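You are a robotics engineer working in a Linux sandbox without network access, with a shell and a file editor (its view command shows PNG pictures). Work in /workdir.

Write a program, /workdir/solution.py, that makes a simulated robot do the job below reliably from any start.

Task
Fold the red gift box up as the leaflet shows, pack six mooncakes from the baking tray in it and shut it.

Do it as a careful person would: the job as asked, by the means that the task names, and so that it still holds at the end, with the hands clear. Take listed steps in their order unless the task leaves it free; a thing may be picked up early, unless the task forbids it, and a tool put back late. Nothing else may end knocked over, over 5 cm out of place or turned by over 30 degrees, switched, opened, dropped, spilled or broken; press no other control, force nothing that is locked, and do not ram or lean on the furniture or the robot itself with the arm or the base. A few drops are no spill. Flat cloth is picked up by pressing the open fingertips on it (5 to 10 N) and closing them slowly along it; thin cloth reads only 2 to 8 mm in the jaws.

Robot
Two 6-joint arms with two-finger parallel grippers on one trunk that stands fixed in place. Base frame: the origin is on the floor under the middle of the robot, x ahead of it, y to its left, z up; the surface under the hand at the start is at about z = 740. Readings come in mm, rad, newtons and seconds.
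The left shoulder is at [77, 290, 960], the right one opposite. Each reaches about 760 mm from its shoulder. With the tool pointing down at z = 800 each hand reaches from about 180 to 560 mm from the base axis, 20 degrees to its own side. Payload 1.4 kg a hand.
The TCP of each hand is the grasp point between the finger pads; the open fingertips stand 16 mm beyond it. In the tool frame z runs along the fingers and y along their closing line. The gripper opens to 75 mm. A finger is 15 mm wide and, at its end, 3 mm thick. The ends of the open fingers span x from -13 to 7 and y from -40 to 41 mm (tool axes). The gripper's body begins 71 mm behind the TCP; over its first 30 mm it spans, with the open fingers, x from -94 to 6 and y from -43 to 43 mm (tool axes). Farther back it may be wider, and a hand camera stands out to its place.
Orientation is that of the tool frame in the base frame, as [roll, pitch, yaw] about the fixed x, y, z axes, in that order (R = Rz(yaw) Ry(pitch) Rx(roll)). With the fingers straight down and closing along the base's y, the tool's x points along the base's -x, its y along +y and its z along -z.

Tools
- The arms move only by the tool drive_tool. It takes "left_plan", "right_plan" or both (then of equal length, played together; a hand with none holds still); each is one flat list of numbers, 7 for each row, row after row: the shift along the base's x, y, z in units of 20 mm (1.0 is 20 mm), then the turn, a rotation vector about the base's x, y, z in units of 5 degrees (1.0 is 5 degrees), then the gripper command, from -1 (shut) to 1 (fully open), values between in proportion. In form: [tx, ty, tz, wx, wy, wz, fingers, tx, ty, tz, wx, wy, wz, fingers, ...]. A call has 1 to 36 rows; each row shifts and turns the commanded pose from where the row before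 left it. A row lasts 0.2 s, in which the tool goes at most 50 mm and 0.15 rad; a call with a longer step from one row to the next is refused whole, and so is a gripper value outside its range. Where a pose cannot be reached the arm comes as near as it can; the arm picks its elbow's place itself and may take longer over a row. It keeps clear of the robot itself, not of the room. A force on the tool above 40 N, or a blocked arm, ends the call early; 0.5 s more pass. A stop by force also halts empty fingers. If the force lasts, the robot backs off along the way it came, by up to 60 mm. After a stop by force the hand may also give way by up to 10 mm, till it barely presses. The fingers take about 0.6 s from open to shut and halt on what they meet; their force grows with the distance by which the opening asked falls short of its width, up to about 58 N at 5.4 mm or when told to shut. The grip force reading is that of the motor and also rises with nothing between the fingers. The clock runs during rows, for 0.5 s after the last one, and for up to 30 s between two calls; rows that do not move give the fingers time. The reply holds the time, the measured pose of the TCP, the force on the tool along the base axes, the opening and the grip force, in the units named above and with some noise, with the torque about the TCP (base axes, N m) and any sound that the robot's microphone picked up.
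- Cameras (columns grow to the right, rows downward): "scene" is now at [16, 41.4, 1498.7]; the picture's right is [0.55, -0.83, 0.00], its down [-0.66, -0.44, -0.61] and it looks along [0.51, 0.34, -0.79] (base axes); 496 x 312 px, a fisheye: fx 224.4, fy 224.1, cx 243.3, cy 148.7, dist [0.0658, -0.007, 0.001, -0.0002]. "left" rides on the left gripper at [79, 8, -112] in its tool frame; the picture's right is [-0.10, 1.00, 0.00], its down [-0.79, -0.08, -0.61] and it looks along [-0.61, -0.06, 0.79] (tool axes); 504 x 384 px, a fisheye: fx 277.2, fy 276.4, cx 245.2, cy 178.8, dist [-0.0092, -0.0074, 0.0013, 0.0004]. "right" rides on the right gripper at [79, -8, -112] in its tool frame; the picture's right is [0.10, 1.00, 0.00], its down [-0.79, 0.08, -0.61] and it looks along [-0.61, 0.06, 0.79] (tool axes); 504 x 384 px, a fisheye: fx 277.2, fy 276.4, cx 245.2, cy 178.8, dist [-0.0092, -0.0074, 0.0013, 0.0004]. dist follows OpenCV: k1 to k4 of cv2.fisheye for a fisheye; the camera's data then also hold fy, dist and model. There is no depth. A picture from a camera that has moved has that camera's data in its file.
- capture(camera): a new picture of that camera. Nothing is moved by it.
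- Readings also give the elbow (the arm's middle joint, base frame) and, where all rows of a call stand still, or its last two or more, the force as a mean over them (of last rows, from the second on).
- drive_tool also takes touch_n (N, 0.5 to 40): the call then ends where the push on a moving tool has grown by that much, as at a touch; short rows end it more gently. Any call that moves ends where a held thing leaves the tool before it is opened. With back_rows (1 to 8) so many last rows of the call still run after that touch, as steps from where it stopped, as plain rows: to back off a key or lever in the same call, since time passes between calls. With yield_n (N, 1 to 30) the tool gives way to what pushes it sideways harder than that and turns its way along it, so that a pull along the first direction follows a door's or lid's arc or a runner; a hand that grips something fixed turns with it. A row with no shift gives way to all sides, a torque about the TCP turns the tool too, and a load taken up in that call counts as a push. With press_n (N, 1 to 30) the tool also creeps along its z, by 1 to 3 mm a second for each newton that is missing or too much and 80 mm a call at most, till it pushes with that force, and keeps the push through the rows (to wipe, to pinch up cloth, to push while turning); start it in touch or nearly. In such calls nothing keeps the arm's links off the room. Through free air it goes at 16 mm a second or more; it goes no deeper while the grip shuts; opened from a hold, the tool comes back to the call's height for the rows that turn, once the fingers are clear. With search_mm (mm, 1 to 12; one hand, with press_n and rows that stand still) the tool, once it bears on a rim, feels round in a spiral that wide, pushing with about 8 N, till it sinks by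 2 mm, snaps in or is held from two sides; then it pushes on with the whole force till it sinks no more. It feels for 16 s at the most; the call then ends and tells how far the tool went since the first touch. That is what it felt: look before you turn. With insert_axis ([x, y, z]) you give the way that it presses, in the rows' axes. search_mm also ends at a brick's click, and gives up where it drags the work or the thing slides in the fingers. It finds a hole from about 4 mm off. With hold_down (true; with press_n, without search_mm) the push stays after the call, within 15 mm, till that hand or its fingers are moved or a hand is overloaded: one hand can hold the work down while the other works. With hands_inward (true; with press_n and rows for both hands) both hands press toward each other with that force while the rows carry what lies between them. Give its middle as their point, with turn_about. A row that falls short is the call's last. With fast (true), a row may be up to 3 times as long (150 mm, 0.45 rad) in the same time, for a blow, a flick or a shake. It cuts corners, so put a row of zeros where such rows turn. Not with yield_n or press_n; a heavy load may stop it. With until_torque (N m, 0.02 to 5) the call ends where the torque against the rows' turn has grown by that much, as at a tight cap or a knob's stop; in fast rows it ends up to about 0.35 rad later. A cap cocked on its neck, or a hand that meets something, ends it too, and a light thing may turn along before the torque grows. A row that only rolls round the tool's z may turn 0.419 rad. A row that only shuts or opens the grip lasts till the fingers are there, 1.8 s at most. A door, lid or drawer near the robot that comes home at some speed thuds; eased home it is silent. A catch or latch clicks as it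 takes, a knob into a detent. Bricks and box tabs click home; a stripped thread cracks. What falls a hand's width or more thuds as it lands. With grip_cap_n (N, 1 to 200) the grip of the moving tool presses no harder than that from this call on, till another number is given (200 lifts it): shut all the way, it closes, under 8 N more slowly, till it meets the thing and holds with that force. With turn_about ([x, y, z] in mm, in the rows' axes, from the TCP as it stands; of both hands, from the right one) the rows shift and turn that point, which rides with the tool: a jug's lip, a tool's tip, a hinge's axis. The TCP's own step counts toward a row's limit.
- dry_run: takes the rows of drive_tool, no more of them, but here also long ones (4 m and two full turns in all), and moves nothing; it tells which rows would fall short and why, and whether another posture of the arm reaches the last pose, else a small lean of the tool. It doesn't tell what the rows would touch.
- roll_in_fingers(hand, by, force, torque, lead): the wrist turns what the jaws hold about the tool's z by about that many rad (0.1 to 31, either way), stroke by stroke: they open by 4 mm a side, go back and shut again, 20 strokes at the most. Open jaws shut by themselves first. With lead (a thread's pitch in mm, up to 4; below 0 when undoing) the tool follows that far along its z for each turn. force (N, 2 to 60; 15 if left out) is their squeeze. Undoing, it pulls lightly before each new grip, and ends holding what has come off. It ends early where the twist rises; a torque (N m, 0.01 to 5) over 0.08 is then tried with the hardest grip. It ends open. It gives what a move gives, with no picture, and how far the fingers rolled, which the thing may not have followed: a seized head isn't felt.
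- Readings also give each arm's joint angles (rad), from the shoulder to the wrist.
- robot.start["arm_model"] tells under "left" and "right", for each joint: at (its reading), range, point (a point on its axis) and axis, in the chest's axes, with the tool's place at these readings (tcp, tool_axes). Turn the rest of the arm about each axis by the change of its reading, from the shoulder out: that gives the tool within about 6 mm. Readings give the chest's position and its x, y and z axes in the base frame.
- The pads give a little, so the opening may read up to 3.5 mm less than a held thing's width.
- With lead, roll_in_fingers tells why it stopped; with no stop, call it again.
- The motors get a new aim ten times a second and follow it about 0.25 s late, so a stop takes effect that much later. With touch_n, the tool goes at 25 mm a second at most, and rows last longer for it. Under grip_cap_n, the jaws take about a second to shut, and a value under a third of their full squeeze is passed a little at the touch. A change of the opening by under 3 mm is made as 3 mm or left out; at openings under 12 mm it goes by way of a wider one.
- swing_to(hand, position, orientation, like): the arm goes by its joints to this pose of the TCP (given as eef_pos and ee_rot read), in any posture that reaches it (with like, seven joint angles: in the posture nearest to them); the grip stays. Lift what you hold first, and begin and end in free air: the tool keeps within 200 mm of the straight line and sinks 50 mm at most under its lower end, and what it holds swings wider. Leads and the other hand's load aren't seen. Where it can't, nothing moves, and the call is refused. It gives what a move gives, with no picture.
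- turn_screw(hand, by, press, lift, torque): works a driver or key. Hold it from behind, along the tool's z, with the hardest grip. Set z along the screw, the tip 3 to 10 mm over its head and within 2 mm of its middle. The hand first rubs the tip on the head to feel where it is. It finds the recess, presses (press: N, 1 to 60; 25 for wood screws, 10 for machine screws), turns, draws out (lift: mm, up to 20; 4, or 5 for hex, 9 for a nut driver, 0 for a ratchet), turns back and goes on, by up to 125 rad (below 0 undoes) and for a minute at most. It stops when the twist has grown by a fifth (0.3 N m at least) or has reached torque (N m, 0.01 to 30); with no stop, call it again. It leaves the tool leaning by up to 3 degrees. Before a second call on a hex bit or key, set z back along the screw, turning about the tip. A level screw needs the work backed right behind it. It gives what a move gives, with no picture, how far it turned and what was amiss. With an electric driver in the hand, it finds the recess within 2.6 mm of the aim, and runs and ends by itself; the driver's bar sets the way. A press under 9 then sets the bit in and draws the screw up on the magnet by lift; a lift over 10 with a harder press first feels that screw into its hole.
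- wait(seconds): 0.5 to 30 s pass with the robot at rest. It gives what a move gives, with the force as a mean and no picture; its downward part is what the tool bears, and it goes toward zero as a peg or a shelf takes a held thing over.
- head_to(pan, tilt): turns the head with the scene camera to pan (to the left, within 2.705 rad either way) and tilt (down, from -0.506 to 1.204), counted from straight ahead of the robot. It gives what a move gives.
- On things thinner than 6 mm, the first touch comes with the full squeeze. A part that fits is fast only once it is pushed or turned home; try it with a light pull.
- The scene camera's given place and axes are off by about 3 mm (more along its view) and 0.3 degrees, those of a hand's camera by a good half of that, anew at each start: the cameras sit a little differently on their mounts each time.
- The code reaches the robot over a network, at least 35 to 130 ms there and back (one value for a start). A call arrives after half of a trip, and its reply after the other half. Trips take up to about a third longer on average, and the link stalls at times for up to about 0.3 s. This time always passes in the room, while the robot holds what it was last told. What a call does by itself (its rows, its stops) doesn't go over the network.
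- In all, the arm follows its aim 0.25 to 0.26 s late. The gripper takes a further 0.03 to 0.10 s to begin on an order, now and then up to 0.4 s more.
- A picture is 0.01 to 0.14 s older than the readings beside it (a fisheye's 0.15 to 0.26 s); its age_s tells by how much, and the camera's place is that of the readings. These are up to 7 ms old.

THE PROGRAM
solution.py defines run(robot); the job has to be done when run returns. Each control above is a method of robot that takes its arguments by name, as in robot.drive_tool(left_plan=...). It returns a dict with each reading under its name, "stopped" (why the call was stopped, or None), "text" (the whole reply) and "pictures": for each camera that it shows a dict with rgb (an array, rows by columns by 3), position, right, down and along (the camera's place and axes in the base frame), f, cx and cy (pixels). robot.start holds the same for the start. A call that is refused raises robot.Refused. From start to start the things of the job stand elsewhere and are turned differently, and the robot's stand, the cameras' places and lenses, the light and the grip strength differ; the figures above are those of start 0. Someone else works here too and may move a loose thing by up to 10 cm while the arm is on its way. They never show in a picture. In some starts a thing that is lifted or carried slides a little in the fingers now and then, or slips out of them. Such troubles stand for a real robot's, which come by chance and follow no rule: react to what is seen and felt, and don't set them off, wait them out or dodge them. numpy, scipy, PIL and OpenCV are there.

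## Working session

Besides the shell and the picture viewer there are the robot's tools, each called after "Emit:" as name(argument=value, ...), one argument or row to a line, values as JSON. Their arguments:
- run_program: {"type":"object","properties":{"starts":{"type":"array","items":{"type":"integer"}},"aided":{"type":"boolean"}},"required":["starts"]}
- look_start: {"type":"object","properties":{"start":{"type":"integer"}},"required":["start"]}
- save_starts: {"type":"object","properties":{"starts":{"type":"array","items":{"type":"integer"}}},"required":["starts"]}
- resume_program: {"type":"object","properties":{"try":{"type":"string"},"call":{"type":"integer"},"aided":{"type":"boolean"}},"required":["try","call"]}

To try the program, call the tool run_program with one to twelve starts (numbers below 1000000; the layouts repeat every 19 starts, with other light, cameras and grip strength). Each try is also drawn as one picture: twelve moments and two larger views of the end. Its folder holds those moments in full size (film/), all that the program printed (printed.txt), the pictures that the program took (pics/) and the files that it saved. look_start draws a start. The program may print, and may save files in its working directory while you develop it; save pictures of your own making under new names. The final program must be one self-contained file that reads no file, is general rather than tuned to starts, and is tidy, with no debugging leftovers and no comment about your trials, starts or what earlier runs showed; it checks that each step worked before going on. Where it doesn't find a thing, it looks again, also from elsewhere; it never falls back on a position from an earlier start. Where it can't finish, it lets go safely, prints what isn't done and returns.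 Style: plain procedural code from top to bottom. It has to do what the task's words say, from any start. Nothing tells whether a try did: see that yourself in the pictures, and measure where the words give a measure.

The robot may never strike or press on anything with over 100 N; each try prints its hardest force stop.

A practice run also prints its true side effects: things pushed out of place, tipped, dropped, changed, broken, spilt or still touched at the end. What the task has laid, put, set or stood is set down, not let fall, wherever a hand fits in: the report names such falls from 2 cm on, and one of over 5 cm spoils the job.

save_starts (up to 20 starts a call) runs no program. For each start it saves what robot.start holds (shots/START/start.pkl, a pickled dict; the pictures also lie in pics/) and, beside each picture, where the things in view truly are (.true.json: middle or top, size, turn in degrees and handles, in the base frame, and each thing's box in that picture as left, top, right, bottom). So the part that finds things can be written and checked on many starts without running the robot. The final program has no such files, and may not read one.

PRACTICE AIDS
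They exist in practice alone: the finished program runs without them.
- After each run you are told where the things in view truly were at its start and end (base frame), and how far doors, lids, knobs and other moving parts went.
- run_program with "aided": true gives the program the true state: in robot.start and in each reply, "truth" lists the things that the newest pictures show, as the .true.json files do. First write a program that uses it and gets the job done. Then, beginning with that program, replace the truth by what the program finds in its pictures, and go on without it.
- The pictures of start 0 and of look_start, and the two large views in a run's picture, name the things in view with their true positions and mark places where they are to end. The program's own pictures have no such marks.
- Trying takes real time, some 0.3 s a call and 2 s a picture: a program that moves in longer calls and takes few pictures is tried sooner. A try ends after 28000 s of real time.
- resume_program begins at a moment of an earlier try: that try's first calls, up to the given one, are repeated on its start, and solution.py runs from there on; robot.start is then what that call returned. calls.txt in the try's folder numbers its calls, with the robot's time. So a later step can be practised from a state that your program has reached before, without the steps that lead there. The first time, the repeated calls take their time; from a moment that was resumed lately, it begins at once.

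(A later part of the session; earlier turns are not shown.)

```bash
cd /workdir/src; cat p5_plan.py p7_steps.py
```

```text
# ---------------------------------------------------------------- planning

def hand_spheres():
    """The shut gripper as spheres in the tool frame: centre, radius, and the finger (1, -1, 0) each belongs to."""
    spheres = []
    for z, count in ((15, 2), (9, 2), (2, 3), (-5, 3), (-13, 3), (-23, 4), (-35, 4), (-50, 4)):
        r = np.interp(z, (-50, -13, 15), (11, 3.5, 1))
        for x in np.linspace(np.interp(z, (-50, -13, 15), (-62, -28, -6)) + r, 6 - r, count):
            spheres += [(x, s * r, z, r, s) for s in (1, -1)]
    spheres += [(x, y, -78, 17, 0) for x in (-79, -56, -32, -9) for y in (-28, 0, 28)]
    spheres += [(x, y, z, 5, 0) for x in (-90, 2) for y in (-39, 39) for z in (-67, -90)]
    spheres += [(-44, 0, -125, 38, 0), (81, 0, -117, 28, 0), (45, 0, -122, 14, 0), (15, 0, -127, 12, 0)]
    spheres = np.array(spheres, float)
    return spheres[:, :3], spheres[:, 3], spheres[:, 4]


HAND_CENTRES, HAND_RADII, FINGER = hand_spheres()
RADII = np.r_[HAND_RADII, 38, 37, 35, 42, [47.0] * 12]
FINGER_ENDS = 34
ROOM_WANTED, ROOM_NEEDED = 14.0, 2.0


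def block(place, size, cylinder=False):
    """An obstacle: the inverse of its middle's pose, half its size, and whether it is round."""
    return inverse(place), np.array(size) / 2, cylinder


BODY = [block(pose(place=(29, 0, 850)), (300, 900, 24)), block(pose(place=(0, 0, 1000)), (200, 160, 1400))]
PANEL_BLOCKS = [(pose(place=(*(p.outline.min(0) + p.outline.max(0)) / 2, CARD / 2)), (*np.ptp(p.outline, axis=0), CARD))
                for p in PANELS.values()]


def box_blocks(angles):
    """The panels as obstacles, with these creases changed from what is believed."""
    key = tuple(np.round(shape_with(angles), 1))
    if key not in S.blocks:
        S.blocks[key] = [block(place @ middle, size) for place, (middle, size) in zip(placed_panels(key[:6], key[6:]), PANEL_BLOCKS)]
    return S.blocks[key]


def arm_spheres(hand, tools, gaps):
    """For each tool pose, the centres of the spheres that make up gripper and arm; the upper arm's come last."""
    arm = S.arm[hand]
    q = np.radians(joints_for(arm, tools))[:, :, None]
    local = HAND_CENTRES + np.multiply.outer(np.broadcast_to(gaps, len(tools)), FINGER / 2)[..., None] * Y
    gripper = local @ tools[:, :3, :3].transpose(0, 2, 1) + tools[:, None, :3, 3]
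    out = np.cos(q[:, 0]) * X - arm.side * np.sin(q[:, 0]) * Y
    pitch = q[:, 1:4].sum(1)
    wrist = tools[:, :3, 3] - HAND * tools[:, :3, 2] - HAND_SIDE * tools[:, :3, 0]
    cuff = wrist - WRIST * (np.sin(pitch) * out + np.cos(pitch) * Z)
    shoulder = arm.base + SHOULDER * out
    elbow = shoulder + UPPER_ARM * (np.sin(q[:, 1]) * out + np.cos(q[:, 1]) * Z)
    crank = elbow + CRANK * (np.sin(q[:, 1] + q[:, 2]) * Z - np.cos(q[:, 1] + q[:, 2]) * out)
    outward = np.sin(pitch) * Z - np.cos(pitch) * out
    motor = [wrist + 69 * outward, 0.3 * wrist + 0.7 * cuff + 37 * outward]
    links = [motor, np.linspace(wrist, cuff, 3)[:2], np.linspace(cuff, crank, 6), np.linspace(elbow, shoulder, 6)]
    return np.concatenate([gripper, np.concatenate(links).transpose(1, 0, 2)], 1)


def distances(centres, blocks, radii=RADII):
    """From each sphere, by default those of an arm, to each obstacle."""
    places, halves, cylinders = (np.array(a) for a in zip(*blocks))
    local = (centres @ places[:, :3, :3].reshape(-1, 3).T).reshape(*centres.shape[:-1], len(blocks), 3) + places[:, :3, 3]
    local[..., cylinders, :2] = np.linalg.norm(local[..., cylinders, :2], axis=-1, keepdims=True) * (1, 0)
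    return np.linalg.norm(np.maximum(np.abs(local) - halves, 0), axis=-1) - radii[:, None]


def apart(first, second, radii=(RADII, RADII)):
    """The least distance between two sets of spheres, for each pose."""
    square = (first ** 2).sum(-1)[..., None] + (second ** 2).sum(-1)[..., None, :] - 2 * first @ np.swapaxes(second, -1, -2)
    return (np.sqrt(np.maximum(square, 0)) - radii[0][:, None] - radii[1]).min((-2, -1))


def room_from_robot(centres):
    """How far an arm stays from the robot's body, and its gripper from its own upper arm."""
    count = len(HAND_RADII)
    return np.minimum(distances(centres, BODY)[:, :-3].min((1, 2)), apart(centres[:, :count], centres[:, -6:], (HAND_RADII, RADII[-6:])))


def room_from_things(centres, angles, touched):
    """How far an arm stays from the table and all on it.  The fingers' ends are free to touch the named things."""
    names = ["table", *PANELS, *S.things]
    blocks = [block(pose(place=(0, 0, TABLE - 500)), (4000, 4000, 1000)), *box_blocks(angles), *S.things.values()]
    gaps = distances(centres, blocks)
    near = [name in touched for name in names]
    gaps[..., :FINGER_ENDS, near] = np.inf
    gaps[..., :np.count_nonzero(FINGER), near] += 8
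    return gaps.min((1, 2))


def room_for_box(changes):
    """How far the box's edges would stay from the things round it, with its pose and creases changed like this."""
    shape = shape_with(changes)
    places = placed_panels(shape[BOX], shape[BENDS])[EDGE_PANEL]
    points = np.einsum("nij,nj->ni", places[:, :3, :2], EDGE_PLACE) + places[:, :3, 3]
    return distances(points, [*BODY, *(S.things[name] for name in S.things if not is_packed(name))], np.zeros(1)).min()


def is_packed(name):
    return name in S.cakes and np.all(np.abs(carry(inverse(box_pose()), S.cakes[name])[:2]) < (70, 95))


def arm_now(hand):
    """An arm's spheres where it is, and where it is told to be."""
    return [arm_spheres(hand, tool[None], S.now[hand + "_finger_gap"]) for tool in (tool_pose(hand), S.aim[hand])]


def review(hand, path, touched):
    """Rate a path: its penalty for tight spots, and the arm's spheres along it, as they are and as they are aimed."""
    arm = S.arm[hand]
    q = joints_for(arm, np.array([p.tool for p in path]))
    spare = slack(arm, q).min()
    if spare < 5 or np.abs(np.diff(q, axis=0)).max() > 60:
        return None
    room, real = np.inf, []
    for last, point in zip(path[:1] + path, path):
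        step = difference(point.tool, last.tool)
        shares = np.linspace(1, 0, int(np.linalg.norm(step * (1, 1, 1, 2, 2, 2)) / 16) + 1, endpoint=False)
        real.append(arm_spheres(hand, np.array([nudged(last.tool, t * step) for t in shares]), point.width))
        room = min(room, room_from_things(real[-1][:None if point.angles == last.angles else 1], point.angles, touched).min())
        if room < ROOM_NEEDED:
            return None
    real = np.concatenate(real)
    aims = np.array([aim_for(hand, joints, 0, p.push) for joints, p in zip(q, path)])
    aimed = arm_spheres(hand, aims, [p.width for p in path])
    spare = min(spare, slack(arm, joints_for(arm, aims)).min() + 3.5)
    room = min(room, room_from_robot(real).min() - 5, room_from_robot(aimed).min() - 8)
    if spare < 5 or room < ROOM_NEEDED:
        return None
    return SimpleNamespace(penalty=1.5 * max(ROOM_WANTED - room, 0) + max(14 - spare, 0), spheres=(real, aimed), path=path)


def crowding(first, second):
    """The penalty for two arms coming close, each given as it is and as it is aimed."""
    room = min(apart(a, b).min() for a, b in zip(first, second))
    return np.inf if room < 8 else max(25 - room, 0)


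def other(hand):
    return HANDS[1 - HANDS.index(hand)]


def choose(choices, touched, holds=None):
    """The best of the choices (cost, function that gives a path), for either hand.  With holds, choices of the same
    kind for the other hand, also the best hold that leaves room for it.  Returns cost, hand, stroke and hold."""
    S.blocks, best, held = {}, (np.inf, None, None, None), {}
    holds = holds and sorted(holds, key=lambda choice: choice[0])
    resting = {hand: [arm_spheres(hand, RESTS[hand][None], 75)] * 2 for hand in HANDS}
    for cost, stroke in sorted(choices, key=lambda choice: choice[0]):
        if cost >= best[0] - 4:
            break
        path = stroke()
        for hand in HANDS:
            work = review(hand, path, touched)
            if work and not holds:
                best = min(best, (cost + work.penalty + crowding(work.spheres, resting[other(hand)]), hand, stroke, None), key=lambda b: b[0])
            for i, (hold_cost, hold) in enumerate(holds if work and holds else ()):
                total = cost + work.penalty + hold_cost
                if total >= best[0] - 2:
                    break
                if (hand, i) not in held:
                    held[hand, i] = review(other(hand), hold(), HELD)
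                if held[hand, i] and total + held[hand, i].penalty < best[0]:
                    pressing = [spheres[-1:] for spheres in held[hand, i].spheres]
                    total += held[hand, i].penalty + crowding(work.spheres, pressing)
                    if total < best[0] and all(room_from_things(pressing[0], p.angles, HELD) > 4 for p in path):
                        best = (total, hand, stroke, hold)
    return best


LEANS = [(0, 0)] + [(lean, way) for lean in (10, 20, 30, 40, 50) for way in np.arange(0, 360, 600 / lean)]
ROTATIONS = np.array([turn(turn(Z, way)[0], lean) @ turn(Z, spin) @ DOWN for lean, way in LEANS for spin in range(0, 360, 20)])
TURNS = np.degrees(np.arccos(np.clip((np.einsum("aij,bij->ab", ROTATIONS, ROTATIONS) - 1) / 2, -1, 1)))
JOINT_WEIGHTS = np.array([1, 1, 1, 0.5, 0.5, 0.4])


def fitting(hand, point, touched):
    """Of a waypoint's many orientations, those that a hand can take: their index, own cost, cost of tightness,
    the gripper's middle and the weighted joint angles."""
    q = joints_for(S.arm[hand], point.tool)
    spare, own = slack(S.arm[hand], q), point.cost + (1 + point.tool[:, 2, 2]) * 25
    index = np.flatnonzero((spare > 7) & (own < 45))
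    centres = arm_spheres(hand, point.tool[index], point.width)
    room = np.minimum(room_from_things(centres, point.angles, touched), room_from_robot(centres) - 12)
    tight = np.maximum(ROOM_WANTED - room, 0) ** 2 / 2 + np.maximum(16 - spare[index], 0) ** 2 / 3
    facts = index, own[index], tight, centres[:, :len(HAND_RADII)].mean(1), q[index] * JOINT_WEIGHTS
    return [fact[room > ROOM_NEEDED + 1] for fact in facts]


def steered(stroke, touched):
    """Choices for a stroke that may take another orientation at each waypoint: for either hand the cheapest sequence
    of orientations, found by dynamic programming, and such as keep the hand more to its own side."""
    points, choices = stroke(repeat(ROTATIONS)), []
    for hand in HANDS:
        side, stages = S.arm[hand].side * Y, [fitting(hand, point, touched) for point in points]
        for aside in (0 * X, side, side + X, side - X) if all(len(stage[0]) for stage in stages) else ():
            total, trail, last, joints = np.zeros(len(stages[0][0])), [], stages[0][0], stages[0][4]
            for index, own, tight, middle, q in stages:
                ways = total[:, None] + np.where(TURNS[np.ix_(last, index)] < 27, (cdist(joints, q) / 5) ** 2, np.inf)
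                total, last, joints = ways.min(0) + own + tight - 0.5 * middle @ aside, index, q
                trail.append(ways.argmin(0))
            pick, rots, cost = total.argmin(), [], 0
            for (index, own, *_), back in zip(stages[::-1], trail[::-1]):
                rots, cost, pick = [ROTATIONS[index[pick]]] + rots, cost + own[pick] / len(stages), back[pick]
            if np.isfinite(total.min()):
                choices.append((cost, partial(stroke, rots)))
    return choices


def route(hand, tool, gap):
    """Waypoints through free air from where the hand is to a pose: straight by the joints, or by a detour."""
    arm, neighbour = S.arm[hand], arm_now(other(hand))
    start, end = joints_for(arm, tool_pose(hand)), joints_for(arm, tool)

    def room(q):
        centres = arm_spheres(hand, np.array([chain(arm, joints)[0] for joints in q]), max(gap, S.gap[hand]))
        return np.min([room_from_things(centres, {}, ()), room_from_robot(centres), *(apart(centres, n) - 5 for n in neighbour)])
    needed = min(25, room([start, end]) - 3)
    chance = np.random.default_rng(0)
    for spread in np.linspace(0, 40, 300):
        vias = np.linspace(start, end, 4) + spread * np.outer((0, 1, 1, 0), chance.normal(size=6) - 0.6 * np.eye(6)[1])
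        q = np.vstack([np.linspace(a, b, int(np.abs((b - a) * JOINT_WEIGHTS).max() / 3) + 2)[1:] for a, b in zip(vias, vias[1:])])
        if slack(arm, q).min() > min(3, slack(arm, start) - 1) and room(q) > needed:
            return [step_to(chain(arm, joints)[0], gap, speed=220) for joints in q[::-1][::3][::-1]]
    raise Failed(f"the {hand} hand finds no free way")


def travel(hand, tool, gap):
    if not go(hand, *route(hand, tool, gap), step_to(tool, gap), grip_cap_n=200):
        raise Failed(f"the {hand} hand was stopped on its way")


def press_to(hand, point, fix):
    """Go to a waypoint whose force is only a guess.  The force and the aim are corrected, in fix, until the fingertip
    neither lags nor strays."""
    way = unit(point.push)
    for _ in range(3):
        if not push_on(hand, step_to(shifted(point.tool, fix.offset), point.gap, fix.gain * point.push, point.speed, point.angles)):
            return False
        pushing, idle = (carry(aim_for(hand, read_joints(hand), 0, share * fix.gain * point.push), TIP * Z) for share in (1, 0))
        error = carry(tool_pose(hand), TIP * Z) - carry(point.tool, TIP * Z)
        ahead, astray = error @ way, error - (error @ way) * way
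        fix.gain = np.clip(fix.gain * np.clip(1 - 0.8 * ahead / max((pushing - idle) @ way, 6), 0.7, 1.35), 0.4, 1.8)
        fix.offset = np.clip(fix.offset - (fix.offset @ way) * way - 0.6 * astray, -9, 9)
        if ahead > -4.5 and np.linalg.norm(astray) < 7:
            break
    return True


def follow(hand, path):
    """Run along a path and do what its waypoints ask for on arrival.  Tells whether all of it was done."""
    fix, batch = SimpleNamespace(gain=0.85, offset=np.zeros(3)), []
    for point, after in zip(path, path[1:] + [None]):
        batch.append(point)
        if S.stepwise and not (point.then or point.guessed) and len(path) > 5: point.then = lambda hand: True  #D
        if point.then or point.guessed or not after or after.guessed:
            arrived = press_to(hand, point, fix) if point.guessed else push_on(hand, point) if len(batch) == 1 else go(hand, *batch)
            if not arrived or (point.then and point.then(hand) is False):
                return False
            batch = []
    return True

# ---------------------------------------------------------------- the steps of the job

def go_to_rest(hand):
    travel(hand, RESTS[hand], 75)


def carry_out(choices, touched, hold_choices=None):
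    """Plan a stroke, hold the box with the other hand if it takes that, make the stroke and take both hands away."""
    cost, hand, stroke, hold = choose(choices, ("table", *touched), hold_choices)
    log('PLAN', show((cost, hand, stroke, hold)))
    if hand is None:
        raise Failed("no pose of the hands fits")
    if hold:
        travel(other(hand), hold()[0].tool, hold()[0].gap)
        look(other(hand))
        holding = hold()
        follow(other(hand), holding)
        before = bends()
        for name, value in holding[-1].angles.items():
            expect(name, value, 2)
        box_may_have_moved(3)
    travel(hand, stroke()[0].tool, stroke()[0].gap)
    if not (hold and "back" in holding[-1].angles):
        look(hand)
    path = stroke()
    allowed(hand, path)
    done = follow(hand, path)
    if not done:
        raise Failed("stopped")
    if hold:
        go(other(hand), *[step_to(p.tool, p.gap, speed=80) for p in holding[-2::-1]])
        for name in holding[-1].angles:
            expect(name, before[name], 4)
    for name, value in path[-1].angles.items():
        if hold and name in holding[-1].angles: continue
        if name in CREASES or name in ('x', 'y', 'yaw') and not hold:
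            expect(name, value, 8)
    box_may_have_moved(3)
    cheat()
    look(hand)
    for each in (hand, other(hand))[:1 + bool(hold)]:
        go_to_rest(each)
    look("scene")
    cheat()


def side_lift_job(name):
    s, far = SIDES[name], other(name) + " side"
    rims = [(abs(u) / 20, far, (u, -s * 151.2), s * Y) for u in (0, -45, 45)]
    return lifts(name + " side", rims, 7 if bends()[far] < 6 else 4, 40), list(PANELS), holds(18, (0, 126 * s), (0, -2 * s), [(u, 126 * s) for u in (0, -35, 35)])


def side_sweep_job(name):
    s, crease = SIDES[name], name + " side"
    rims = [(abs(u) / 20, (u, s * 151.2), -s * Y, -s * Y) for u in (0, -45, 45)]
    return sweeps(crease, crease, rims, 30, 14, course_of(crease, 155), 10, 88), with_children(crease), holds(20, (0, -66 * s), (0, 2 * s))


def ear_job(name, end, top, wait=0):
    s, e, crease = SIDES[name], -1 if end == "front" else 1, f"{name} {end} ear"
    stroke = partial(sweep_path, crease, crease, (e * 123, s * 143), -s * Y, 29, course_of(crease, top), wait, 0.57 * top, True)
    return steered(stroke, ("table", crease, end)), [crease, end], holds(14, (0, -66 * s)) + [(cost + 6, hold) for cost, hold in clamps(8)]


def tilt_job(crease, tops):
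    walls = [name + " side" for name in SIDES]
    choices = [(cost / 2 + (tops[0] - top) / 2, partial(tilt_path, crease, wall, spot, rot, top))
               for top in tops for cost, wall, spot, rot in wall_grips(walls, range(-56, 57, 7))]
    return choices, [*walls, "floor"], None


def front_roll_job():
    course = course_of("front", 90) + [{"front": 90, "top": min(b, 90), "inner": max(b - 90, 0)} for b in range(15, 121, 15)]
    choices = [(abs(v) / 30 + (pitch / 14) ** 2 + (lean / 6) ** 2,
                partial(lock_path, v, turn(Y, -lean) @ turn(X, pitch) @ pointing(-Z, flip * X), course))
               for v in (0, -28, 28) for pitch in range(-36, 37, 12) for lean in (0, 8, -8) for flip in (1, -1)]
    return choices, [*with_children("front"), "left front ear", "right front ear", "floor"], clamps(12)


def lid_spots(s):
    return [(u, v * s) for u in (145, 185, 225) for v in (-60, -10, 40, 75)]


def wing_start_job(name):
    s, wing = SIDES[name], name + " wing"
    choices = [((105 - top) / 4 + ((pitch - 10) / 25) ** 2 + abs(u - 225) / 15,
                partial(twist_path, wing, wing, (u, s * 111), turn(Z, s * pitch) @ pointing(-s * Y, flip * Z), np.linspace(45, top, 4), 1, 75))
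               for top in (105, 90, 75) for u in (210, 228) for pitch in range(-10, 51, 10) for flip in (1, -1)]
    return choices, with_children("back"), None


def wing_sweep_job(name, top=165):
    s, crease = SIDES[name], name + " wing"
    stroke = partial(sweep_path, crease, crease, (200, s * 138.6), -s * Y, 14, course_of(crease, top, back=0), 5, 0.57 * top, False)
    return steered(stroke, ("table", crease, "lid")), [crease, "lid"], holds(18, (200, -10 * s), (0, 2 * s), lid_spots(s), back=0)


def back_job():
    course = np.linspace(bends()["back"], 90, 7)
    choices = [(6 * slip + (pitch / 20) ** 2 + (225 - u) / 15,
                partial(twist_path, "back", name + " wing", (u, s * 114), turn(Z, s * pitch) @ pointing(-s * Y, flip * Z), course, 3, 44, slip))
               for name, s in SIDES.items() for u in (205, 225) for pitch in range(-30, 31, 10) for flip in (1, -1) for slip in (0.25, 0.45, 0.65)]
    return choices, with_children("back"), holds(15, (0, 0)) + clamps(8)


def shift_job(target):
    locked = bends()["inner"] > 80
    walls = [("front", (-98, v), X) for v in (0, -60, 60)] if locked else [(n + " side", (u, s * 122), -s * Y) for n, s in (("left", 1), ("right", -1)) for u in (0, -40, 40) if bends()[n + " side"] > 50]
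    choices = [((pitch / 18) ** 2, partial(shift_path, wall, spot, turn(Z, pitch) @ pointing(inward, flip * Z), target))
               for wall, spot, inward in walls for pitch in range(-45, 46, 15) for flip in (1, -1)]
    return choices, ['left side', 'right side'] if not locked else with_children('front'), None


def flap_job():
    grips = [(pitch, v) for pitch in range(-100, 101, 10) for v in ((-68, -30, 30, 68) if abs(pitch) < 40 else (68 * np.sign(pitch),))]
    choices = [((100 - top) / 3 + start / 15,
                partial(twist_path, "flap", "flap", (288, v), turn(Z, pitch) @ pointing(-X, flip * Z), np.linspace(start, top, 5), 0, 60 + start / 3))
               for top in (100, 90, 80) for start in (0, 25, 45) for pitch, v in grips for flip in (1, -1)]
    return choices, with_children("back"), None


def cake_job(name, slot):
    choices, touched = [], [name, "tray", "floor"]
    for lean in range(-32, 49, 8):
        rots = np.array([turn(Z, yaw) @ turn(Y, -lean) @ DOWN for yaw in range(0, 360, 10)])
        for hand in HANDS:
            ends = [fitting(hand, over_cake(rots, foot, gap), ("table", *touched)) for foot, gap in ((S.cakes[name], 66), (carry(box_pose(), (*slot, CARD)), 55))]
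            firsts, seconds = (index[np.argsort(tight + np.abs(q[:, 4] - 45) / 20)[:3]] for index, _, tight, _, q in ends)
            choices += [((lean / 16) ** 2, partial(cake_path, name, slot, rots[a], rots[b])) for a in firsts for b in seconds]
    return choices, touched, None


LID_TOUCHED = ("table", "flap", "lid", "top", "inner", "front")


def lid_plan(v=0, w=60, start=None):
    start = start or [bends()[name] for name in ("back", "lid", "flap")]
    tucks = [(((lean - 28) / 6) ** 2 + (pitch / 20) ** 2, partial(tuck_path, v, turn(Y, -lean) @ turn(X, pitch) @ pointing(-Z, flip * X), start[2]))
             for lean in (16, 22, 28) for pitch in range(-40, 41, 10) for flip in (1, -1)]
    tucks = {partial(lambda tuck: tuck()[5:], tuck): (cost, tuck) for cost, tuck in tucks if any(review(h, tuck(), LID_TOUCHED) for h in HANDS)}
    cost, hand, end, prop = choose([(cost, end) for end, (cost, _) in tucks.items()], LID_TOUCHED, props(v, start[2]))
    if hand is None:
        return cost, None, None, None, None
    tuck = tucks[end][1]
    waiting = [spheres[-1:] for spheres in review(hand, tuck()[:3], LID_TOUCHED).spheres]
    best = (np.inf, None)
    for more, swing in steered(partial(swing_path, w * S.arm[other(hand)].side, start), LID_TOUCHED):
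        work, end = (review(other(hand), part, LID_TOUCHED) for part in (swing(), swing()[-4:]))
        if work:
            best = min(best, (more + work.penalty + crowding(end.spheres, waiting), swing), key=lambda b: b[0])
    return cost + best[0], hand, best[1], tuck, prop
```

```bash
cd /workdir/src; cat p6_strokes.py
```

```text
# ---------------------------------------------------------------- strokes

RESTS = {"left": pose(turn(Z, 25) @ DOWN, (280, 410, 1000)), "right": pose(turn(Z, -5) @ DOWN, (300, -320, 1000))}
SIDES = {"left": 1, "right": -1}
HELD = ("table", *PANELS)
STIFFNESS = 1.1      # N mm that it takes to fold 1 mm of crease
CREASE_LENGTHS = {"side": 147, "ear": 46, "front": 203, "top": 198, "inner": 198, "back": 203, "lid": 194, "flap": 184, "wing": 131}


def moment(crease):
    return STIFFNESS * CREASE_LENGTHS[crease.split()[-1]]


def pointing(along, closing):
    """The tool's orientation with its fingers along one direction, closing as nearly as can be along another."""
    z = unit(along)
    x = unit(np.cross(closing, z))
    return np.column_stack([x, np.cross(z, x), z])


def on_box(rot, point, place, gap, push=(0, 0, 0), **more):
    """A waypoint given in the box frame: this point of the tool is to be at that place.  rot may be an array of them."""
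    box, tool = box_pose(), np.tile(np.eye(4), (*rot.shape[:-2], 1, 1))
    tool[..., :3, :3], tool[..., :3, 3] = rot, place - rot @ point
    return step_to(box @ tool, gap, np.array(push, float) @ box[:3, :3].T, **more)


def backed_off(point, by, speed=140):
    """A waypoint in free air, shifted from another."""
    return step_to(shifted(point.tool, by), point.gap, speed=speed, angles=point.angles)


def lowest_corner(rot, y):
    """The point of a fingertip's edge, this far from the tool's middle, that is nearest to the table."""
    return np.array([-6 * np.clip(8 * rot[2, 0], -1, 1), y, TIP])


def with_children(crease):
    return [crease] + [name for child, p in PANELS.items() if p.parent == crease for name in with_children(child)]


def panel_at(panel, angles):
    return panel_poses({**bends(), **angles})[panel]


def lever(crease, angles, place):
    """How a place of the box moves as a crease bends, in mm for each rad."""
    frame = panel_at(crease, angles)
    return np.cross(frame[:3, :3] @ PANELS[crease].axis, place - carry(frame, PANELS[crease].pivot))


def hold_path(spot, rot, force, brace, flattened):
    """Press a panel onto the table with the shut fingers, which may flatten some creases."""
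    def at(z, push=(0, 0, 0), **more):
        return on_box(rot, lowest_corner(rot, 0), np.r_[spot, z], 0, push, angles=flattened, **more)
    return [at(100), at(12, speed=60 if flattened else 100), at(CARD, speed=30), at(CARD, -force * Z, speed=60), at(CARD, np.r_[brace, -force], speed=60)]


FLOOR_SPOTS = [(u, v) for u in (-42, 0, 42) for v in (-66, 0, 66)]


def holds(force, best, brace=(0, 0), spots=FLOOR_SPOTS, **flattened):
    """Ways to hold the box down, near the best spot if there is room."""
    leans = [(0, 0)] + [(lean, way) for lean in (14, 28, 40) for way in range(0, 360, 45)]
    return [(np.hypot(u - best[0], v - best[1]) / 12 + (lean / 12) ** 2,
             partial(hold_path, (u, v), turn(turn(Z, way)[0], lean) @ turn(Z, spin) @ DOWN, force, brace, flattened))
            for u, v in spots for lean, way in leans for spin in range(0, 360, 45)]


def in_wall(wall, spot):
    """The middle of an upright wall's thickness at a spot of the blank.  The front wall is double."""
    return carry(panel_at(wall, {wall: 90}), np.r_[spot, CARD / 2 + 3.5 * (wall == "front")])


def wall_grips(walls, pitches):
    """Ways to pinch one of these upright walls from above: cost, wall, spot and the tool's orientation."""
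    grips = []
    for wall in walls:
        s = SIDES.get(wall.split()[0], 0)
        spots, across = ([(u, s * 118) for u in (-35, -10, 15, 35)], Y) if s else ([(-94, v) for v in (-60, -20, 20, 60)], X)
        grips += [((pitch / 18) ** 2, wall, spot, turn(across, pitch) @ pointing(-Z, flip * across)) for spot in spots for pitch in pitches for flip in (1, -1)]
    return grips


def standing_walls():
    angles = bends()
    return [name + " side" for name in SIDES if angles[name + " side"] > 60] + ["front"] * int(angles["top"] + angles["inner"] > 170)


def clamp_path(wall, spot, rot, force):
    """Pinch a standing wall, which sets it upright, and press the box onto the table by it."""
    place = in_wall(wall, spot)

    def at(gap, back=0, push=(0, 0, 0), **more):
        return on_box(rot, (TIP + back) * Z, place, gap, push, **more)
    return [at(50, 85), at(50, speed=70, then=partial(squeeze, force=200, seconds=0)), at(0), at(0, 0, -force * Z, speed=60, angles={wall: 90})]


def clamps(force):
    """Ways to hold the box by a wall."""
    return [(cost, partial(clamp_path, wall, spot, rot, force)) for cost, wall, spot, rot in wall_grips(standing_walls(), range(-36, 37, 12))]


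def lift_path(crease, panel, rim, inward, rot, squeeze, top):
    """Start a crease: the pad of one finger slides along the table against a panel's cut edge and takes it up by
    friction.  If the panel does not hang on the crease, the whole blank tilts up about it."""
    gap, down, hinge = 34, -6 * Z, PANELS[crease]
    sense = 1 if panel in with_children(crease) else -1
    pad = lowest_corner(rot, -np.sign(rot[:, 1] @ inward) * gap / 2)
    rim = carry(panel_at(panel, {}), np.r_[rim, 0]) * (1, 1, 0)
    pull = 1.8 * moment(crease) / np.linalg.norm(lever(crease, {}, rim))

    def at(place, push=(0, 0, 0), along=0, **more):
        return on_box(turn(hinge.axis, sense * along) @ rot, pad, place, gap, push, **more)

    def raised(angle, share):
        bend = about(hinge.pivot, hinge.axis, sense * angle)
        changes = tipped(crease, angle) if sense < 0 else {crease: angle}
        push = squeeze * bend[:3, :3] @ inward + share * pull * bend[:3, 2]
        return at(carry(bend, rim), push, 0.85 * max(angle - 8, 0), speed=40 + 1.5 * angle, angles=changes)
    outside, rest = rim - 6 * inward, 0.5 * (top - 20)
    path = [at(outside + 70 * Z), at(outside + 9 * Z, speed=100), at(outside - Z, speed=25),
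            at(outside, down, speed=40, then=partial(rests_on, level=0)),
            at(rim, down + 3 * inward, speed=25), at(rim, down + (squeeze + 1) * inward, speed=40)]
    path += [raised(angle, min(angle / 10, 1)) for angle in (0, 3, 8, 16, 24, 32, top)]
    path[-1].then = partial(keep_still, seconds=1)
    path += [raised(angle, 0) for angle in np.linspace(top, rest, 4)[1:]]
    loose = backed_off(path[-1], -14 * box_pose()[:3, :3] @ inward, 40)
    return path + [loose, backed_off(loose, 60 * Z)]


def lifts(crease, rims, squeeze, top):
    """Ways to start a crease, at any of these places: cost, panel, place on its rim, and the direction onto it."""
    return [(cost + (pitch / 14) ** 2,
             partial(lift_path, crease, panel, rim, inward, turn(np.cross(inward, Z), 11) @ turn(inward, pitch) @ pointing(-Z, flip * inward), squeeze, top))
            for cost, panel, rim, inward in rims for pitch in range(-40, 41, 10) for flip in (1, -1)]


def tipped(crease, angle, raised=0):
    """What changes when the box tips up about a crease whose panel stays on the table."""
    hinge = PANELS[crease]
    middle = carry(box_pose() @ about(hinge.pivot, hinge.axis, -angle), np.zeros(3)) + raised * Z
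    return {crease: angle, **dict(zip(("roll", "pitch", "x", "y", "z"), (*(-angle * hinge.axis[:2]), *middle)))}


def tilt_path(crease, wall, spot, rot, top):
    """Start a crease with the table's help: pinch a side wall hard and tip the box up about the crease."""
    hinge, place = PANELS[crease], in_wall(wall, spot)

    def at(angle, gap, back=0, **more):
        bend, raised = about(hinge.pivot, hinge.axis, -angle), min(angle / 4, 5)
        changes = {**tipped(crease, angle, raised), wall: 90}
        return on_box(bend[:3, :3] @ rot, (TIP + back) * Z, carry(bend, place) + raised * Z, gap, angles=changes, **more)
    path = [at(0, 44, 90), at(0, 44, speed=70, then=partial(squeeze, force=200, seconds=0))]
    path += [at(angle, 0, speed=70) for angle in np.linspace(0, top, 6)[1:]]
    path[-1].then = partial(keep_still, seconds=3)
    path += [at(angle, 0, speed=70) for angle in np.linspace(top, 0, 5)[1:]]
    path += [at(0, 44), at(0, 44, 75)]
    path[-1].angles = {crease: 0.55 * (top - 20)}
    return path


def contact(crease, panel, angles, rim, inward, rot, overlap, finger=0):
    """Where a fingertip must be to bear on a panel's outer face, reaching over a place of its rim, and the force that
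    folds the crease from there.  A finger that stands steeper than the panel bears on the rim with its flank."""
    def part(vectors, direction, least):
        return np.maximum(vectors @ direction, least)[..., None]
    frame = panel_at(panel, angles)
    edge, normal, across, along = carry(frame, np.r_[rim, 0]), frame[:3, 2], frame[:3, :3] @ inward, rot[..., 2]
    steep = part(along, -normal, 0)
    way = np.where(steep, along, across)
    tip = edge + way * np.minimum(overlap / np.hypot(steep, part(way, across, 0.4)), (edge[2] - 1.5) / part(way, -Z, 0.01))
    press = unit(normal * part(along, across, 0.05) + across * steep)
    used = FINGER * finger >= abs(finger) if finger else FINGER != 0
    points = (HAND_CENTRES[used] - TIP * Z) @ np.swapaxes(rot, -1, -2) + (tip - edge)[..., None, :]
    depths = [(points @ d + HAND_RADII[used]) / part(press, d, 0.01) for d in (normal, across)]
    tip = tip - press * np.minimum(*depths).max(-1, keepdims=True)
    push = unit(press + 0.35 * normal)
    arm = (lever(crease, angles, np.where(steep, edge, tip)) * push).sum(-1, keepdims=True)
    return tip, push * np.minimum(moment(crease) / np.maximum(arm, 1), 9)


def overhang(rot, normal):
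    """By how much the shut fingers, 29 mm up, stand out beyond their tips in a direction."""
    reach = (normal @ rot) @ HAND_CENTRES.T + HAND_RADII
    return reach[..., HAND_CENTRES[:, 2] == -13].max(-1) - reach[..., HAND_CENTRES[:, 2] == 15].max(-1)


def sweep_path(crease, panel, rim, inward, overlap, course, hold, rest, by_tip, rots):
    """Fold a crease by pushing a panel with the shut fingers through a course of angles; then let it spring back.
    Each waypoint has its own orientation.  by_tip asks that the fingers' flanks stay off the panel's rim."""
    rots = iter(rots)

    def at(angles, share=1, away=0, up=0, **more):
        rot = next(rots)
        tip, push = contact(crease, panel, angles, rim, inward, rot, overlap)
        tip = tip - away * unit(push * (1, 1, 0.2))
        tip[..., 2] = np.maximum(tip[..., 2], 1 + 6 * abs(rot[..., 2, 0])) + up
        normal = panel_at(panel, angles)[:3, 2]
        askew = np.degrees(np.arccos(np.clip(unit(push) @ normal, -1, 1)))
        cost = share * (np.maximum(overhang(rot, normal) + 3, 0) / 1.8 if by_tip else askew / 10) ** 2
        return on_box(rot, TIP * Z, tip, 0, share * push, angles=angles, cost=cost, **more)
    path = [at(course[0], 0, 12, up, speed=speed) for up, speed in ((80, 140), (45, 140), (10, 140), (0, 40))]
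    path += [at(course[0], 0.5, speed=40)] + [at(angles, speed=70, guessed=True) for angles in course[1:] + course[-1:]]
    path[-1].then = partial(keep_still, seconds=hold)
    path += [at(angles, 0, speed=90) for angles in course[-2::-1] if angles[crease] > rest + 10]
    return path + [at({**course[-1], crease: rest}, 0, 12, up, speed=speed) for up, speed in ((0, 90), (35, 140), (70, 140))]


def keep_still(hand, seconds):
    if seconds:
        take_reply(S.robot.wait(seconds=seconds))
        S.calls += 1; S.last = S.now; log('wait', tstr())  #D


def sweeps(crease, panel, rims, lean, overlap, course, hold, rest):
    """Ways to push a panel over: the fingers lean in across the rim, with their flat side first if they can."""
    choices = []
    for cost, rim, inward, toward in rims:
        for pitch in range(-36, 37, 12):
            for spin in (0, 25, -25, 50, -50):
                for flip in (1, -1):
                    rot = turn(np.cross(toward, Z), lean) @ turn(toward, pitch) @ turn(Z, spin) @ pointing(-Z, flip * toward)
                    if rot[:, 0] @ toward > -0.2:
                        choices.append((cost + (pitch / 14) ** 2 + (spin / 16) ** 2, partial(sweep_path, crease, panel, rim, inward, overlap, course, hold, rest, False, repeat(rot))))
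    return choices


def course_of(crease, end, **fixed):
    start = bends()[crease]
    return [{**fixed, crease: angle} for angle in np.linspace(start, end, int(abs(end - start) / 16) + 2)]


def roll_path(creases, panel, rim, inward, rot, course):
    """Fold a panel over with the leading finger.  The other finger comes to stand just behind the panel it hangs on."""
    base = PANELS[creases[0]].parent
    back = panel_at(base, course[-1])
    face, normal = carry(back, PANELS[creases[0]].pivot * (1, 1, 0)), back[:3, 2]
    finger, standing = np.sign(rot[:, 1] @ normal), next(iter(course[0]))

    def at(angles, share=1, away=0, **more):
        fold = sum(angles.get(c, 0) for c in creases)
        crease = creases[-1] if angles.get(creases[-1], 0) > 0 else creases[0] if fold > 0 else standing
        tip, push = contact(crease, panel, angles, rim, inward, rot, np.interp(angles[standing], (25, 70), (24, 19)), finger)
        tip = tip - away * unit(push)
        gap = np.interp(fold, (15, 75), (14, 62)) if fold < 91 else min((tip - face) @ normal + np.interp(fold, (90, 120), (22, 10)), 62)
        push = push - (fold > 91) * (push @ normal) * normal
        return on_box(rot, np.array([0, finger * gap / 2, TIP]), tip, gap, share * push, angles=angles, **more)
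    first = at(course[0], 0, 14, speed=60)
    return [backed_off(first, -60 * first.tool[:3, 2]), first, at(course[0], 0.4, speed=60)] + [at(angles, speed=60, guessed=True) for angles in course[1:]]


def lock_path(v, rot, course):
    """Roll the front wall over the ears, squeeze its inner wall upright and press the top so that the tabs click."""
    locked = {"front": 90, "top": 90, "inner": 90}

    def at(u, z, gap, down=0, angles=locked, **more):
        return on_box(rot, TIP * Z, np.array([u, v, z]), gap, -down * Z, angles=angles, **more)
    path = roll_path(("top", "inner"), "inner", (-179, v), X, rot, course)
    path[-1].then = partial(set_opening, gap=27)
    path += [at(-66.5, z, 27, 11, {**locked, "inner": 60}, speed=40) for z in (30, 10)]
    path[-1].then = squeeze_home
    path += [at(-73, 10, 30, speed=40), at(-73, 68, 30, then=partial(set_opening, gap=0))]
    return path + [at(-73, 54, 0, speed=30), at(-73, 54, 0, 20, speed=50, then=partial(keep_still, seconds=0.5)), at(-73, 54, 0), at(-73, 85, 0)]


def squeeze_home(hand):
    """Squeeze the double wall until its two layers meet; between squeezes the fingers slide deeper."""
    for _ in range(4):
        squeeze(hand, 200, 0)
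        gap = S.now[hand + "_finger_gap"]
        if gap < 10.5:
            return set_opening(hand, 20)
        set_opening(hand, gap + 9)
        go(hand, step_to(S.goal[hand].tool, push=S.goal[hand].push - 3 * Z))
    return False


def set_opening(hand, gap):
    send({hand: [(S.aim[hand], gap)] * 3}, grip_cap_n=200)


def squeeze(hand, force, seconds):
    """Shut the fingers with this force where the hand is."""
    send({hand: [(S.aim[hand], 0)] * 7}, grip_cap_n=force)
    keep_still(hand, seconds)


def twist_path(crease, panel, spot, rot, course, hold, opening, slip=0):
    """Pinch a panel at a spot and carry it through a course of a crease's angles, then back to where it will rest.
    rot is the tool's orientation as it would be on the flat blank.  With slip, the pinch is light, and the panel makes
    that share of its turn between the fingers."""
    grasp, rest = pose(rot, np.r_[spot, CARD / 2] - TIP * rot[:, 2]), max(0.55 * (course[-1] - 12), bends()[crease])
    axis = (box_pose() @ panel_at(crease, {}))[:3, :3] @ PANELS[crease].axis

    def at(angle, gap, back=0, **more):
        tool = nudged(box_pose() @ panel_at(panel, {crease: angle}) @ grasp, np.r_[0, 0, 0, -slip * (angle - course[0]) * axis])
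        return step_to(shifted(tool, -back * tool[:3, 2]), gap, angles={crease: angle}, **more)
    path = [at(course[0], opening, 70), at(course[0], opening, speed=70, then=partial(squeeze, force=9 if slip else 200, seconds=0))]
    path += [at(angle, 0) for angle in course[1:]]
    path[-1].then = partial(keep_still, seconds=hold)
    return path + [at(angle, 0) for angle in np.linspace(course[-1], rest, 6)[1:]] + [at(rest, 30), at(rest, 30, 60)]


def on_the_way(target, share):
    """The box's x, y and yaw when it has gone a share of its way to a target."""
    return {name: S.mean[SHAPE.index(name)] * (1 - share) + share * value for name, value in zip(("x", "y", "yaw"), target)}


def drag_path(spot, rot, target):
    """Slide the box to another pose (x, y, yaw) with both open fingertips pressing on its floor."""
    grasp = pose(rot, np.r_[spot, CARD] - rot @ lowest_corner(rot, 0))
    places = [box_pose(shape_with(on_the_way(target, share))[BOX]) @ grasp for share in (0, 1)]
    way = places[1][:3, 3] - places[0][:3, 3]
    friction = 3.5 * way / max(np.linalg.norm(way), 25)

    def at(share, up=0, push=(0, 0, 0), **more):
        changes = on_the_way(target, share)
        return step_to(shifted(box_pose(shape_with(changes)[BOX]) @ grasp, up * Z), 70, push, angles=changes, **more)
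    path = [at(0, 95), at(0, 10), at(0, speed=30), at(0, 0, -9 * Z, speed=60)]
    path += [at(share, 0, friction - 9 * Z, speed=60) for share in (0.25, 0.5, 0.75, 1)]
    return path + [at(1, 0, -9 * Z), at(1, speed=60), at(1, 20, speed=60), at(1, 95)]


def drags(target):
    return [((lean / 16) ** 2 + np.hypot(*spot) / 30, partial(drag_path, spot, turn(Z, spin) @ turn(Y, -lean) @ DOWN, target))
            for spot in ((0, 0), (0, 40), (0, -40)) for spin in range(0, 360, 20) for lean in (0, 12, 24, 36, -12, -24)]


def shift_path(wall, spot, rot, target):
    """Slide the box to another pose (x, y, yaw), pinching a standing wall at this spot; rot is the tool's in the wall's frame."""
    grasp = panel_at(wall, {}) @ pose(rot, np.r_[spot, CARD / 2] - TIP * rot[:, 2])

    def at(share, gap, back=0, **more):
        changes = on_the_way(target, share)
        return step_to(box_pose(shape_with(changes)[BOX]) @ grasp @ pose(place=-back * Z), gap, angles=changes, **more)
    path = [at(0, 44, 90), at(0, 44, speed=70, then=partial(squeeze, force=15, seconds=0))]
    return path + [at(share, 0, speed=60) for share in (0.25, 0.5, 0.75, 1)] + [at(1, 44), at(1, 44, 80)]


CAKE_GRIP, CAKE_GIVE = 4.8, 0.58      # N to hold a cake with, and mm that it gives for each N
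SLOTS = [(u, v) for u in (-32, 28) for v in (60, 0, -60)]


def over_cake(rot, foot, gap, up=0, **more):
    """A waypoint with the fingers round a cake that stands on this point (base frame), or so far above that."""
    tool = np.tile(np.eye(4), (*rot.shape[:-2], 1, 1))
    tool[..., :3, :3], tool[..., :3, 3] = rot, foot + (15 + up) * Z - 10 * rot[..., 2]
    return step_to(tool, gap, **more)


def cake_path(name, slot, first, second):
    """Take a cake with the first orientation and set it into a slot of the box with the second."""
    start, end = S.cakes[name], carry(box_pose(), (*slot, CARD))
    swing, way, carried = to_rotvec(second @ first.T), np.linalg.norm(end - start), partial(over_cake, gap=None, held=CAKE_WIDTH)
    path = [over_cake(first, start, 72, 75), over_cake(first, start, 66, 32, speed=80, then=settle),
            over_cake(first, start, 66, speed=50, then=take_cake), carried(first, start, up=38, speed=70)]
    for t in np.linspace(0, 1, 7)[1:]:
        foot = start + t * (end - start)
        outside = np.max(np.abs(carry(inverse(box_pose()), foot)[:2]) - (80, 103))
        path.append(carried(from_rotvec(t * swing) @ first, foot, up=38 if outside > 35 + way / 6 else 64, speed=130))
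    return path + [carried(second, end, up=60, then=settle), carried(second, end, up=30, speed=60), carried(second, end, up=-1, speed=35, then=release_cake),
                   over_cake(second, end, 55, 30, speed=60, held=0), over_cake(second, end, 55, 80)]


def take_cake(hand):
    """Close on a cake step by step, just so far that it is held without a dent."""
    gap = CAKE_WIDTH - 0.8 - CAKE_GIVE * CAKE_GRIP
    closed = send({hand: [(S.aim[hand], gap + 3.3 * more) for more in (4, 3, 3, 2, 2, 1, 1, 1, 0, 0, 0)]})
    return closed and S.now[hand + "_grip_force"] > 2


def release_cake(hand):
    log('   release, off by', carry(tool_pose(hand), TIP * Z) - carry(S.goal[hand].tool, TIP * Z))  #D
    send({hand: [(S.aim[hand], 55)] * 5})


HANDED_OVER, PROPPED = 34, 63      # the lid's angles at which one hand takes it from the other, and that one props it


def swing_path(v, start, rots):
    """Hook the flap, and pull the back wall upright and the lid over.  The last two waypoints let go."""
    rots, (back, lid, flap) = iter(rots), start

    def at(crease, angles, share=1, away=0, up=0, **more):
        rot, angles = next(rots), dict(zip(("back", "lid", "flap"), angles))
        tip, push = contact(crease, "flap", angles, (311, v), -X, rot, 16)
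        cost = (np.maximum(overhang(rot, panel_at("flap", angles)[:3, 2]) + 3, 0) / (1.8 if angles["lid"] > 25 else 7)) ** 2
        return on_box(rot, TIP * Z, tip - away * unit(push * (1, 1, 0.2)) + up * Z, 0, share * push, angles=angles, cost=cost, **more)
    path = [at("back", start, 0, 14, up, speed=speed) for up, speed in ((70, 140), (35, 140), (0, 70))]
    path += [at("back", (back + t * (90 - back), lid + 6 * t, flap + 8 * t), t, speed=70, guessed=t > 0) for t in np.linspace(0, 1, 6)]
    path += [at("lid", (90, angle, flap + 8), speed=70, guessed=True) for angle in np.linspace(lid + 6, HANDED_OVER, 3)[1:]]
    return path + [at("lid", (90, HANDED_OVER + 4, flap + 8), 0, up=up) for up in (22, 50)]


def tuck_path(v, rot, rest):
    """Take the lid over with one finger on the flap and lower it.  With the back wall propped, after the sixth
    waypoint, that finger pushes the flap in behind the front wall while the other keeps the lid down and presses it home."""
    finger, spot = -np.sign(rot[0, 1]), np.array([293, v, 0])
    across, rising = -finger * rot[:, 1], panel_at("lid", {"back": 90, "lid": 70})
    gap = (carry(panel_at("flap", {"back": 90, "lid": 70, "flap": 110}), spot) - rising[:3, 3]) @ rising[:3, 2] / -(across @ rising[:3, 2])
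    corner = lowest_corner(rot, finger * gap / 2)

    def at(lid, flap, share=1, by=(0, 0, 0), **more):
        angles = {"back": 90, "lid": lid, "flap": flap}
        place = carry(panel_at("flap", angles), spot)
        arms = [lever(name, angles, place) for name in ("lid", "flap")]
        push = np.linalg.solve([*arms, Y], [moment("lid") * (1.3 if lid <= PROPPED else 1.6), moment("flap") * min((flap - rest) / 65, 0.8), 0])
        return on_box(rot, corner, place + by, gap, share * push, angles=angles, **more)

    def on_top(u, z, lid, down=0, **more):
        angles = {"back": 90, "lid": lid, "flap": 100 if lid < 90 else 92}
        return on_box(rot, corner * (1, -1, 1), np.array([u, v, z]), gap, -down * Z, angles=angles, **more)
    path = [at(HANDED_OVER, rest + 8, 0, (0, 0, up), speed=speed) for up, speed in ((55, 140), (15, 90))]
    path += [at(lid, rest + 8, speed=60, guessed=True) for lid in np.linspace(HANDED_OVER + 4, PROPPED, 4)]
    path += [at(lid, flap, speed=70, guessed=True) for lid, flap in ((64, 108), (68, 118), (73, 118), (78, 116))]
    return path + [on_top(-58, 76, 80, 3, speed=40), on_top(-58, 52, 90, 4, speed=40),
                   on_top(-58, 52, 90, 7, speed=40, then=partial(keep_still, seconds=4)), on_top(-58, 52, 90), on_top(-64, 100, 90, speed=60)]


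def prop_path(v, rot, rest):
    """Stand the open fingers firmly on the table, so that their straight edges touch the back wall's top from behind."""
    rise = rot[:, 2] * 46 / rot[2, 2]
    place = np.array([78.5 - rise[0], v - rise[1], 30 * abs(rot[2, 1])])

    def at(back, z, push=(0, 0, 0), **more):
        return on_box(rot, np.array([6, 0, TIP]), place + (back, 0, z), 60, push, angles={"back": 90, "lid": PROPPED, "flap": rest + 8}, **more)
    return [at(30, 75), at(12, 25), at(4, 10, speed=60), at(-2, 4, speed=30), at(-2, 0, speed=30), at(-2, 0, -18 * Z, speed=60)]


def props(v, rest):
    """Ways to prop the back wall."""
    return [(abs(aside) / 6 + (lean / 6) ** 2 + (roll / 6) ** 2, partial(prop_path, v + aside, turn(Y, -lean) @ turn(X, roll) @ DOWN, rest))
            for aside in (0, -15, 15) for lean in (2, 8, 14) for roll in (0, -10, 10, -20, 20)]
```

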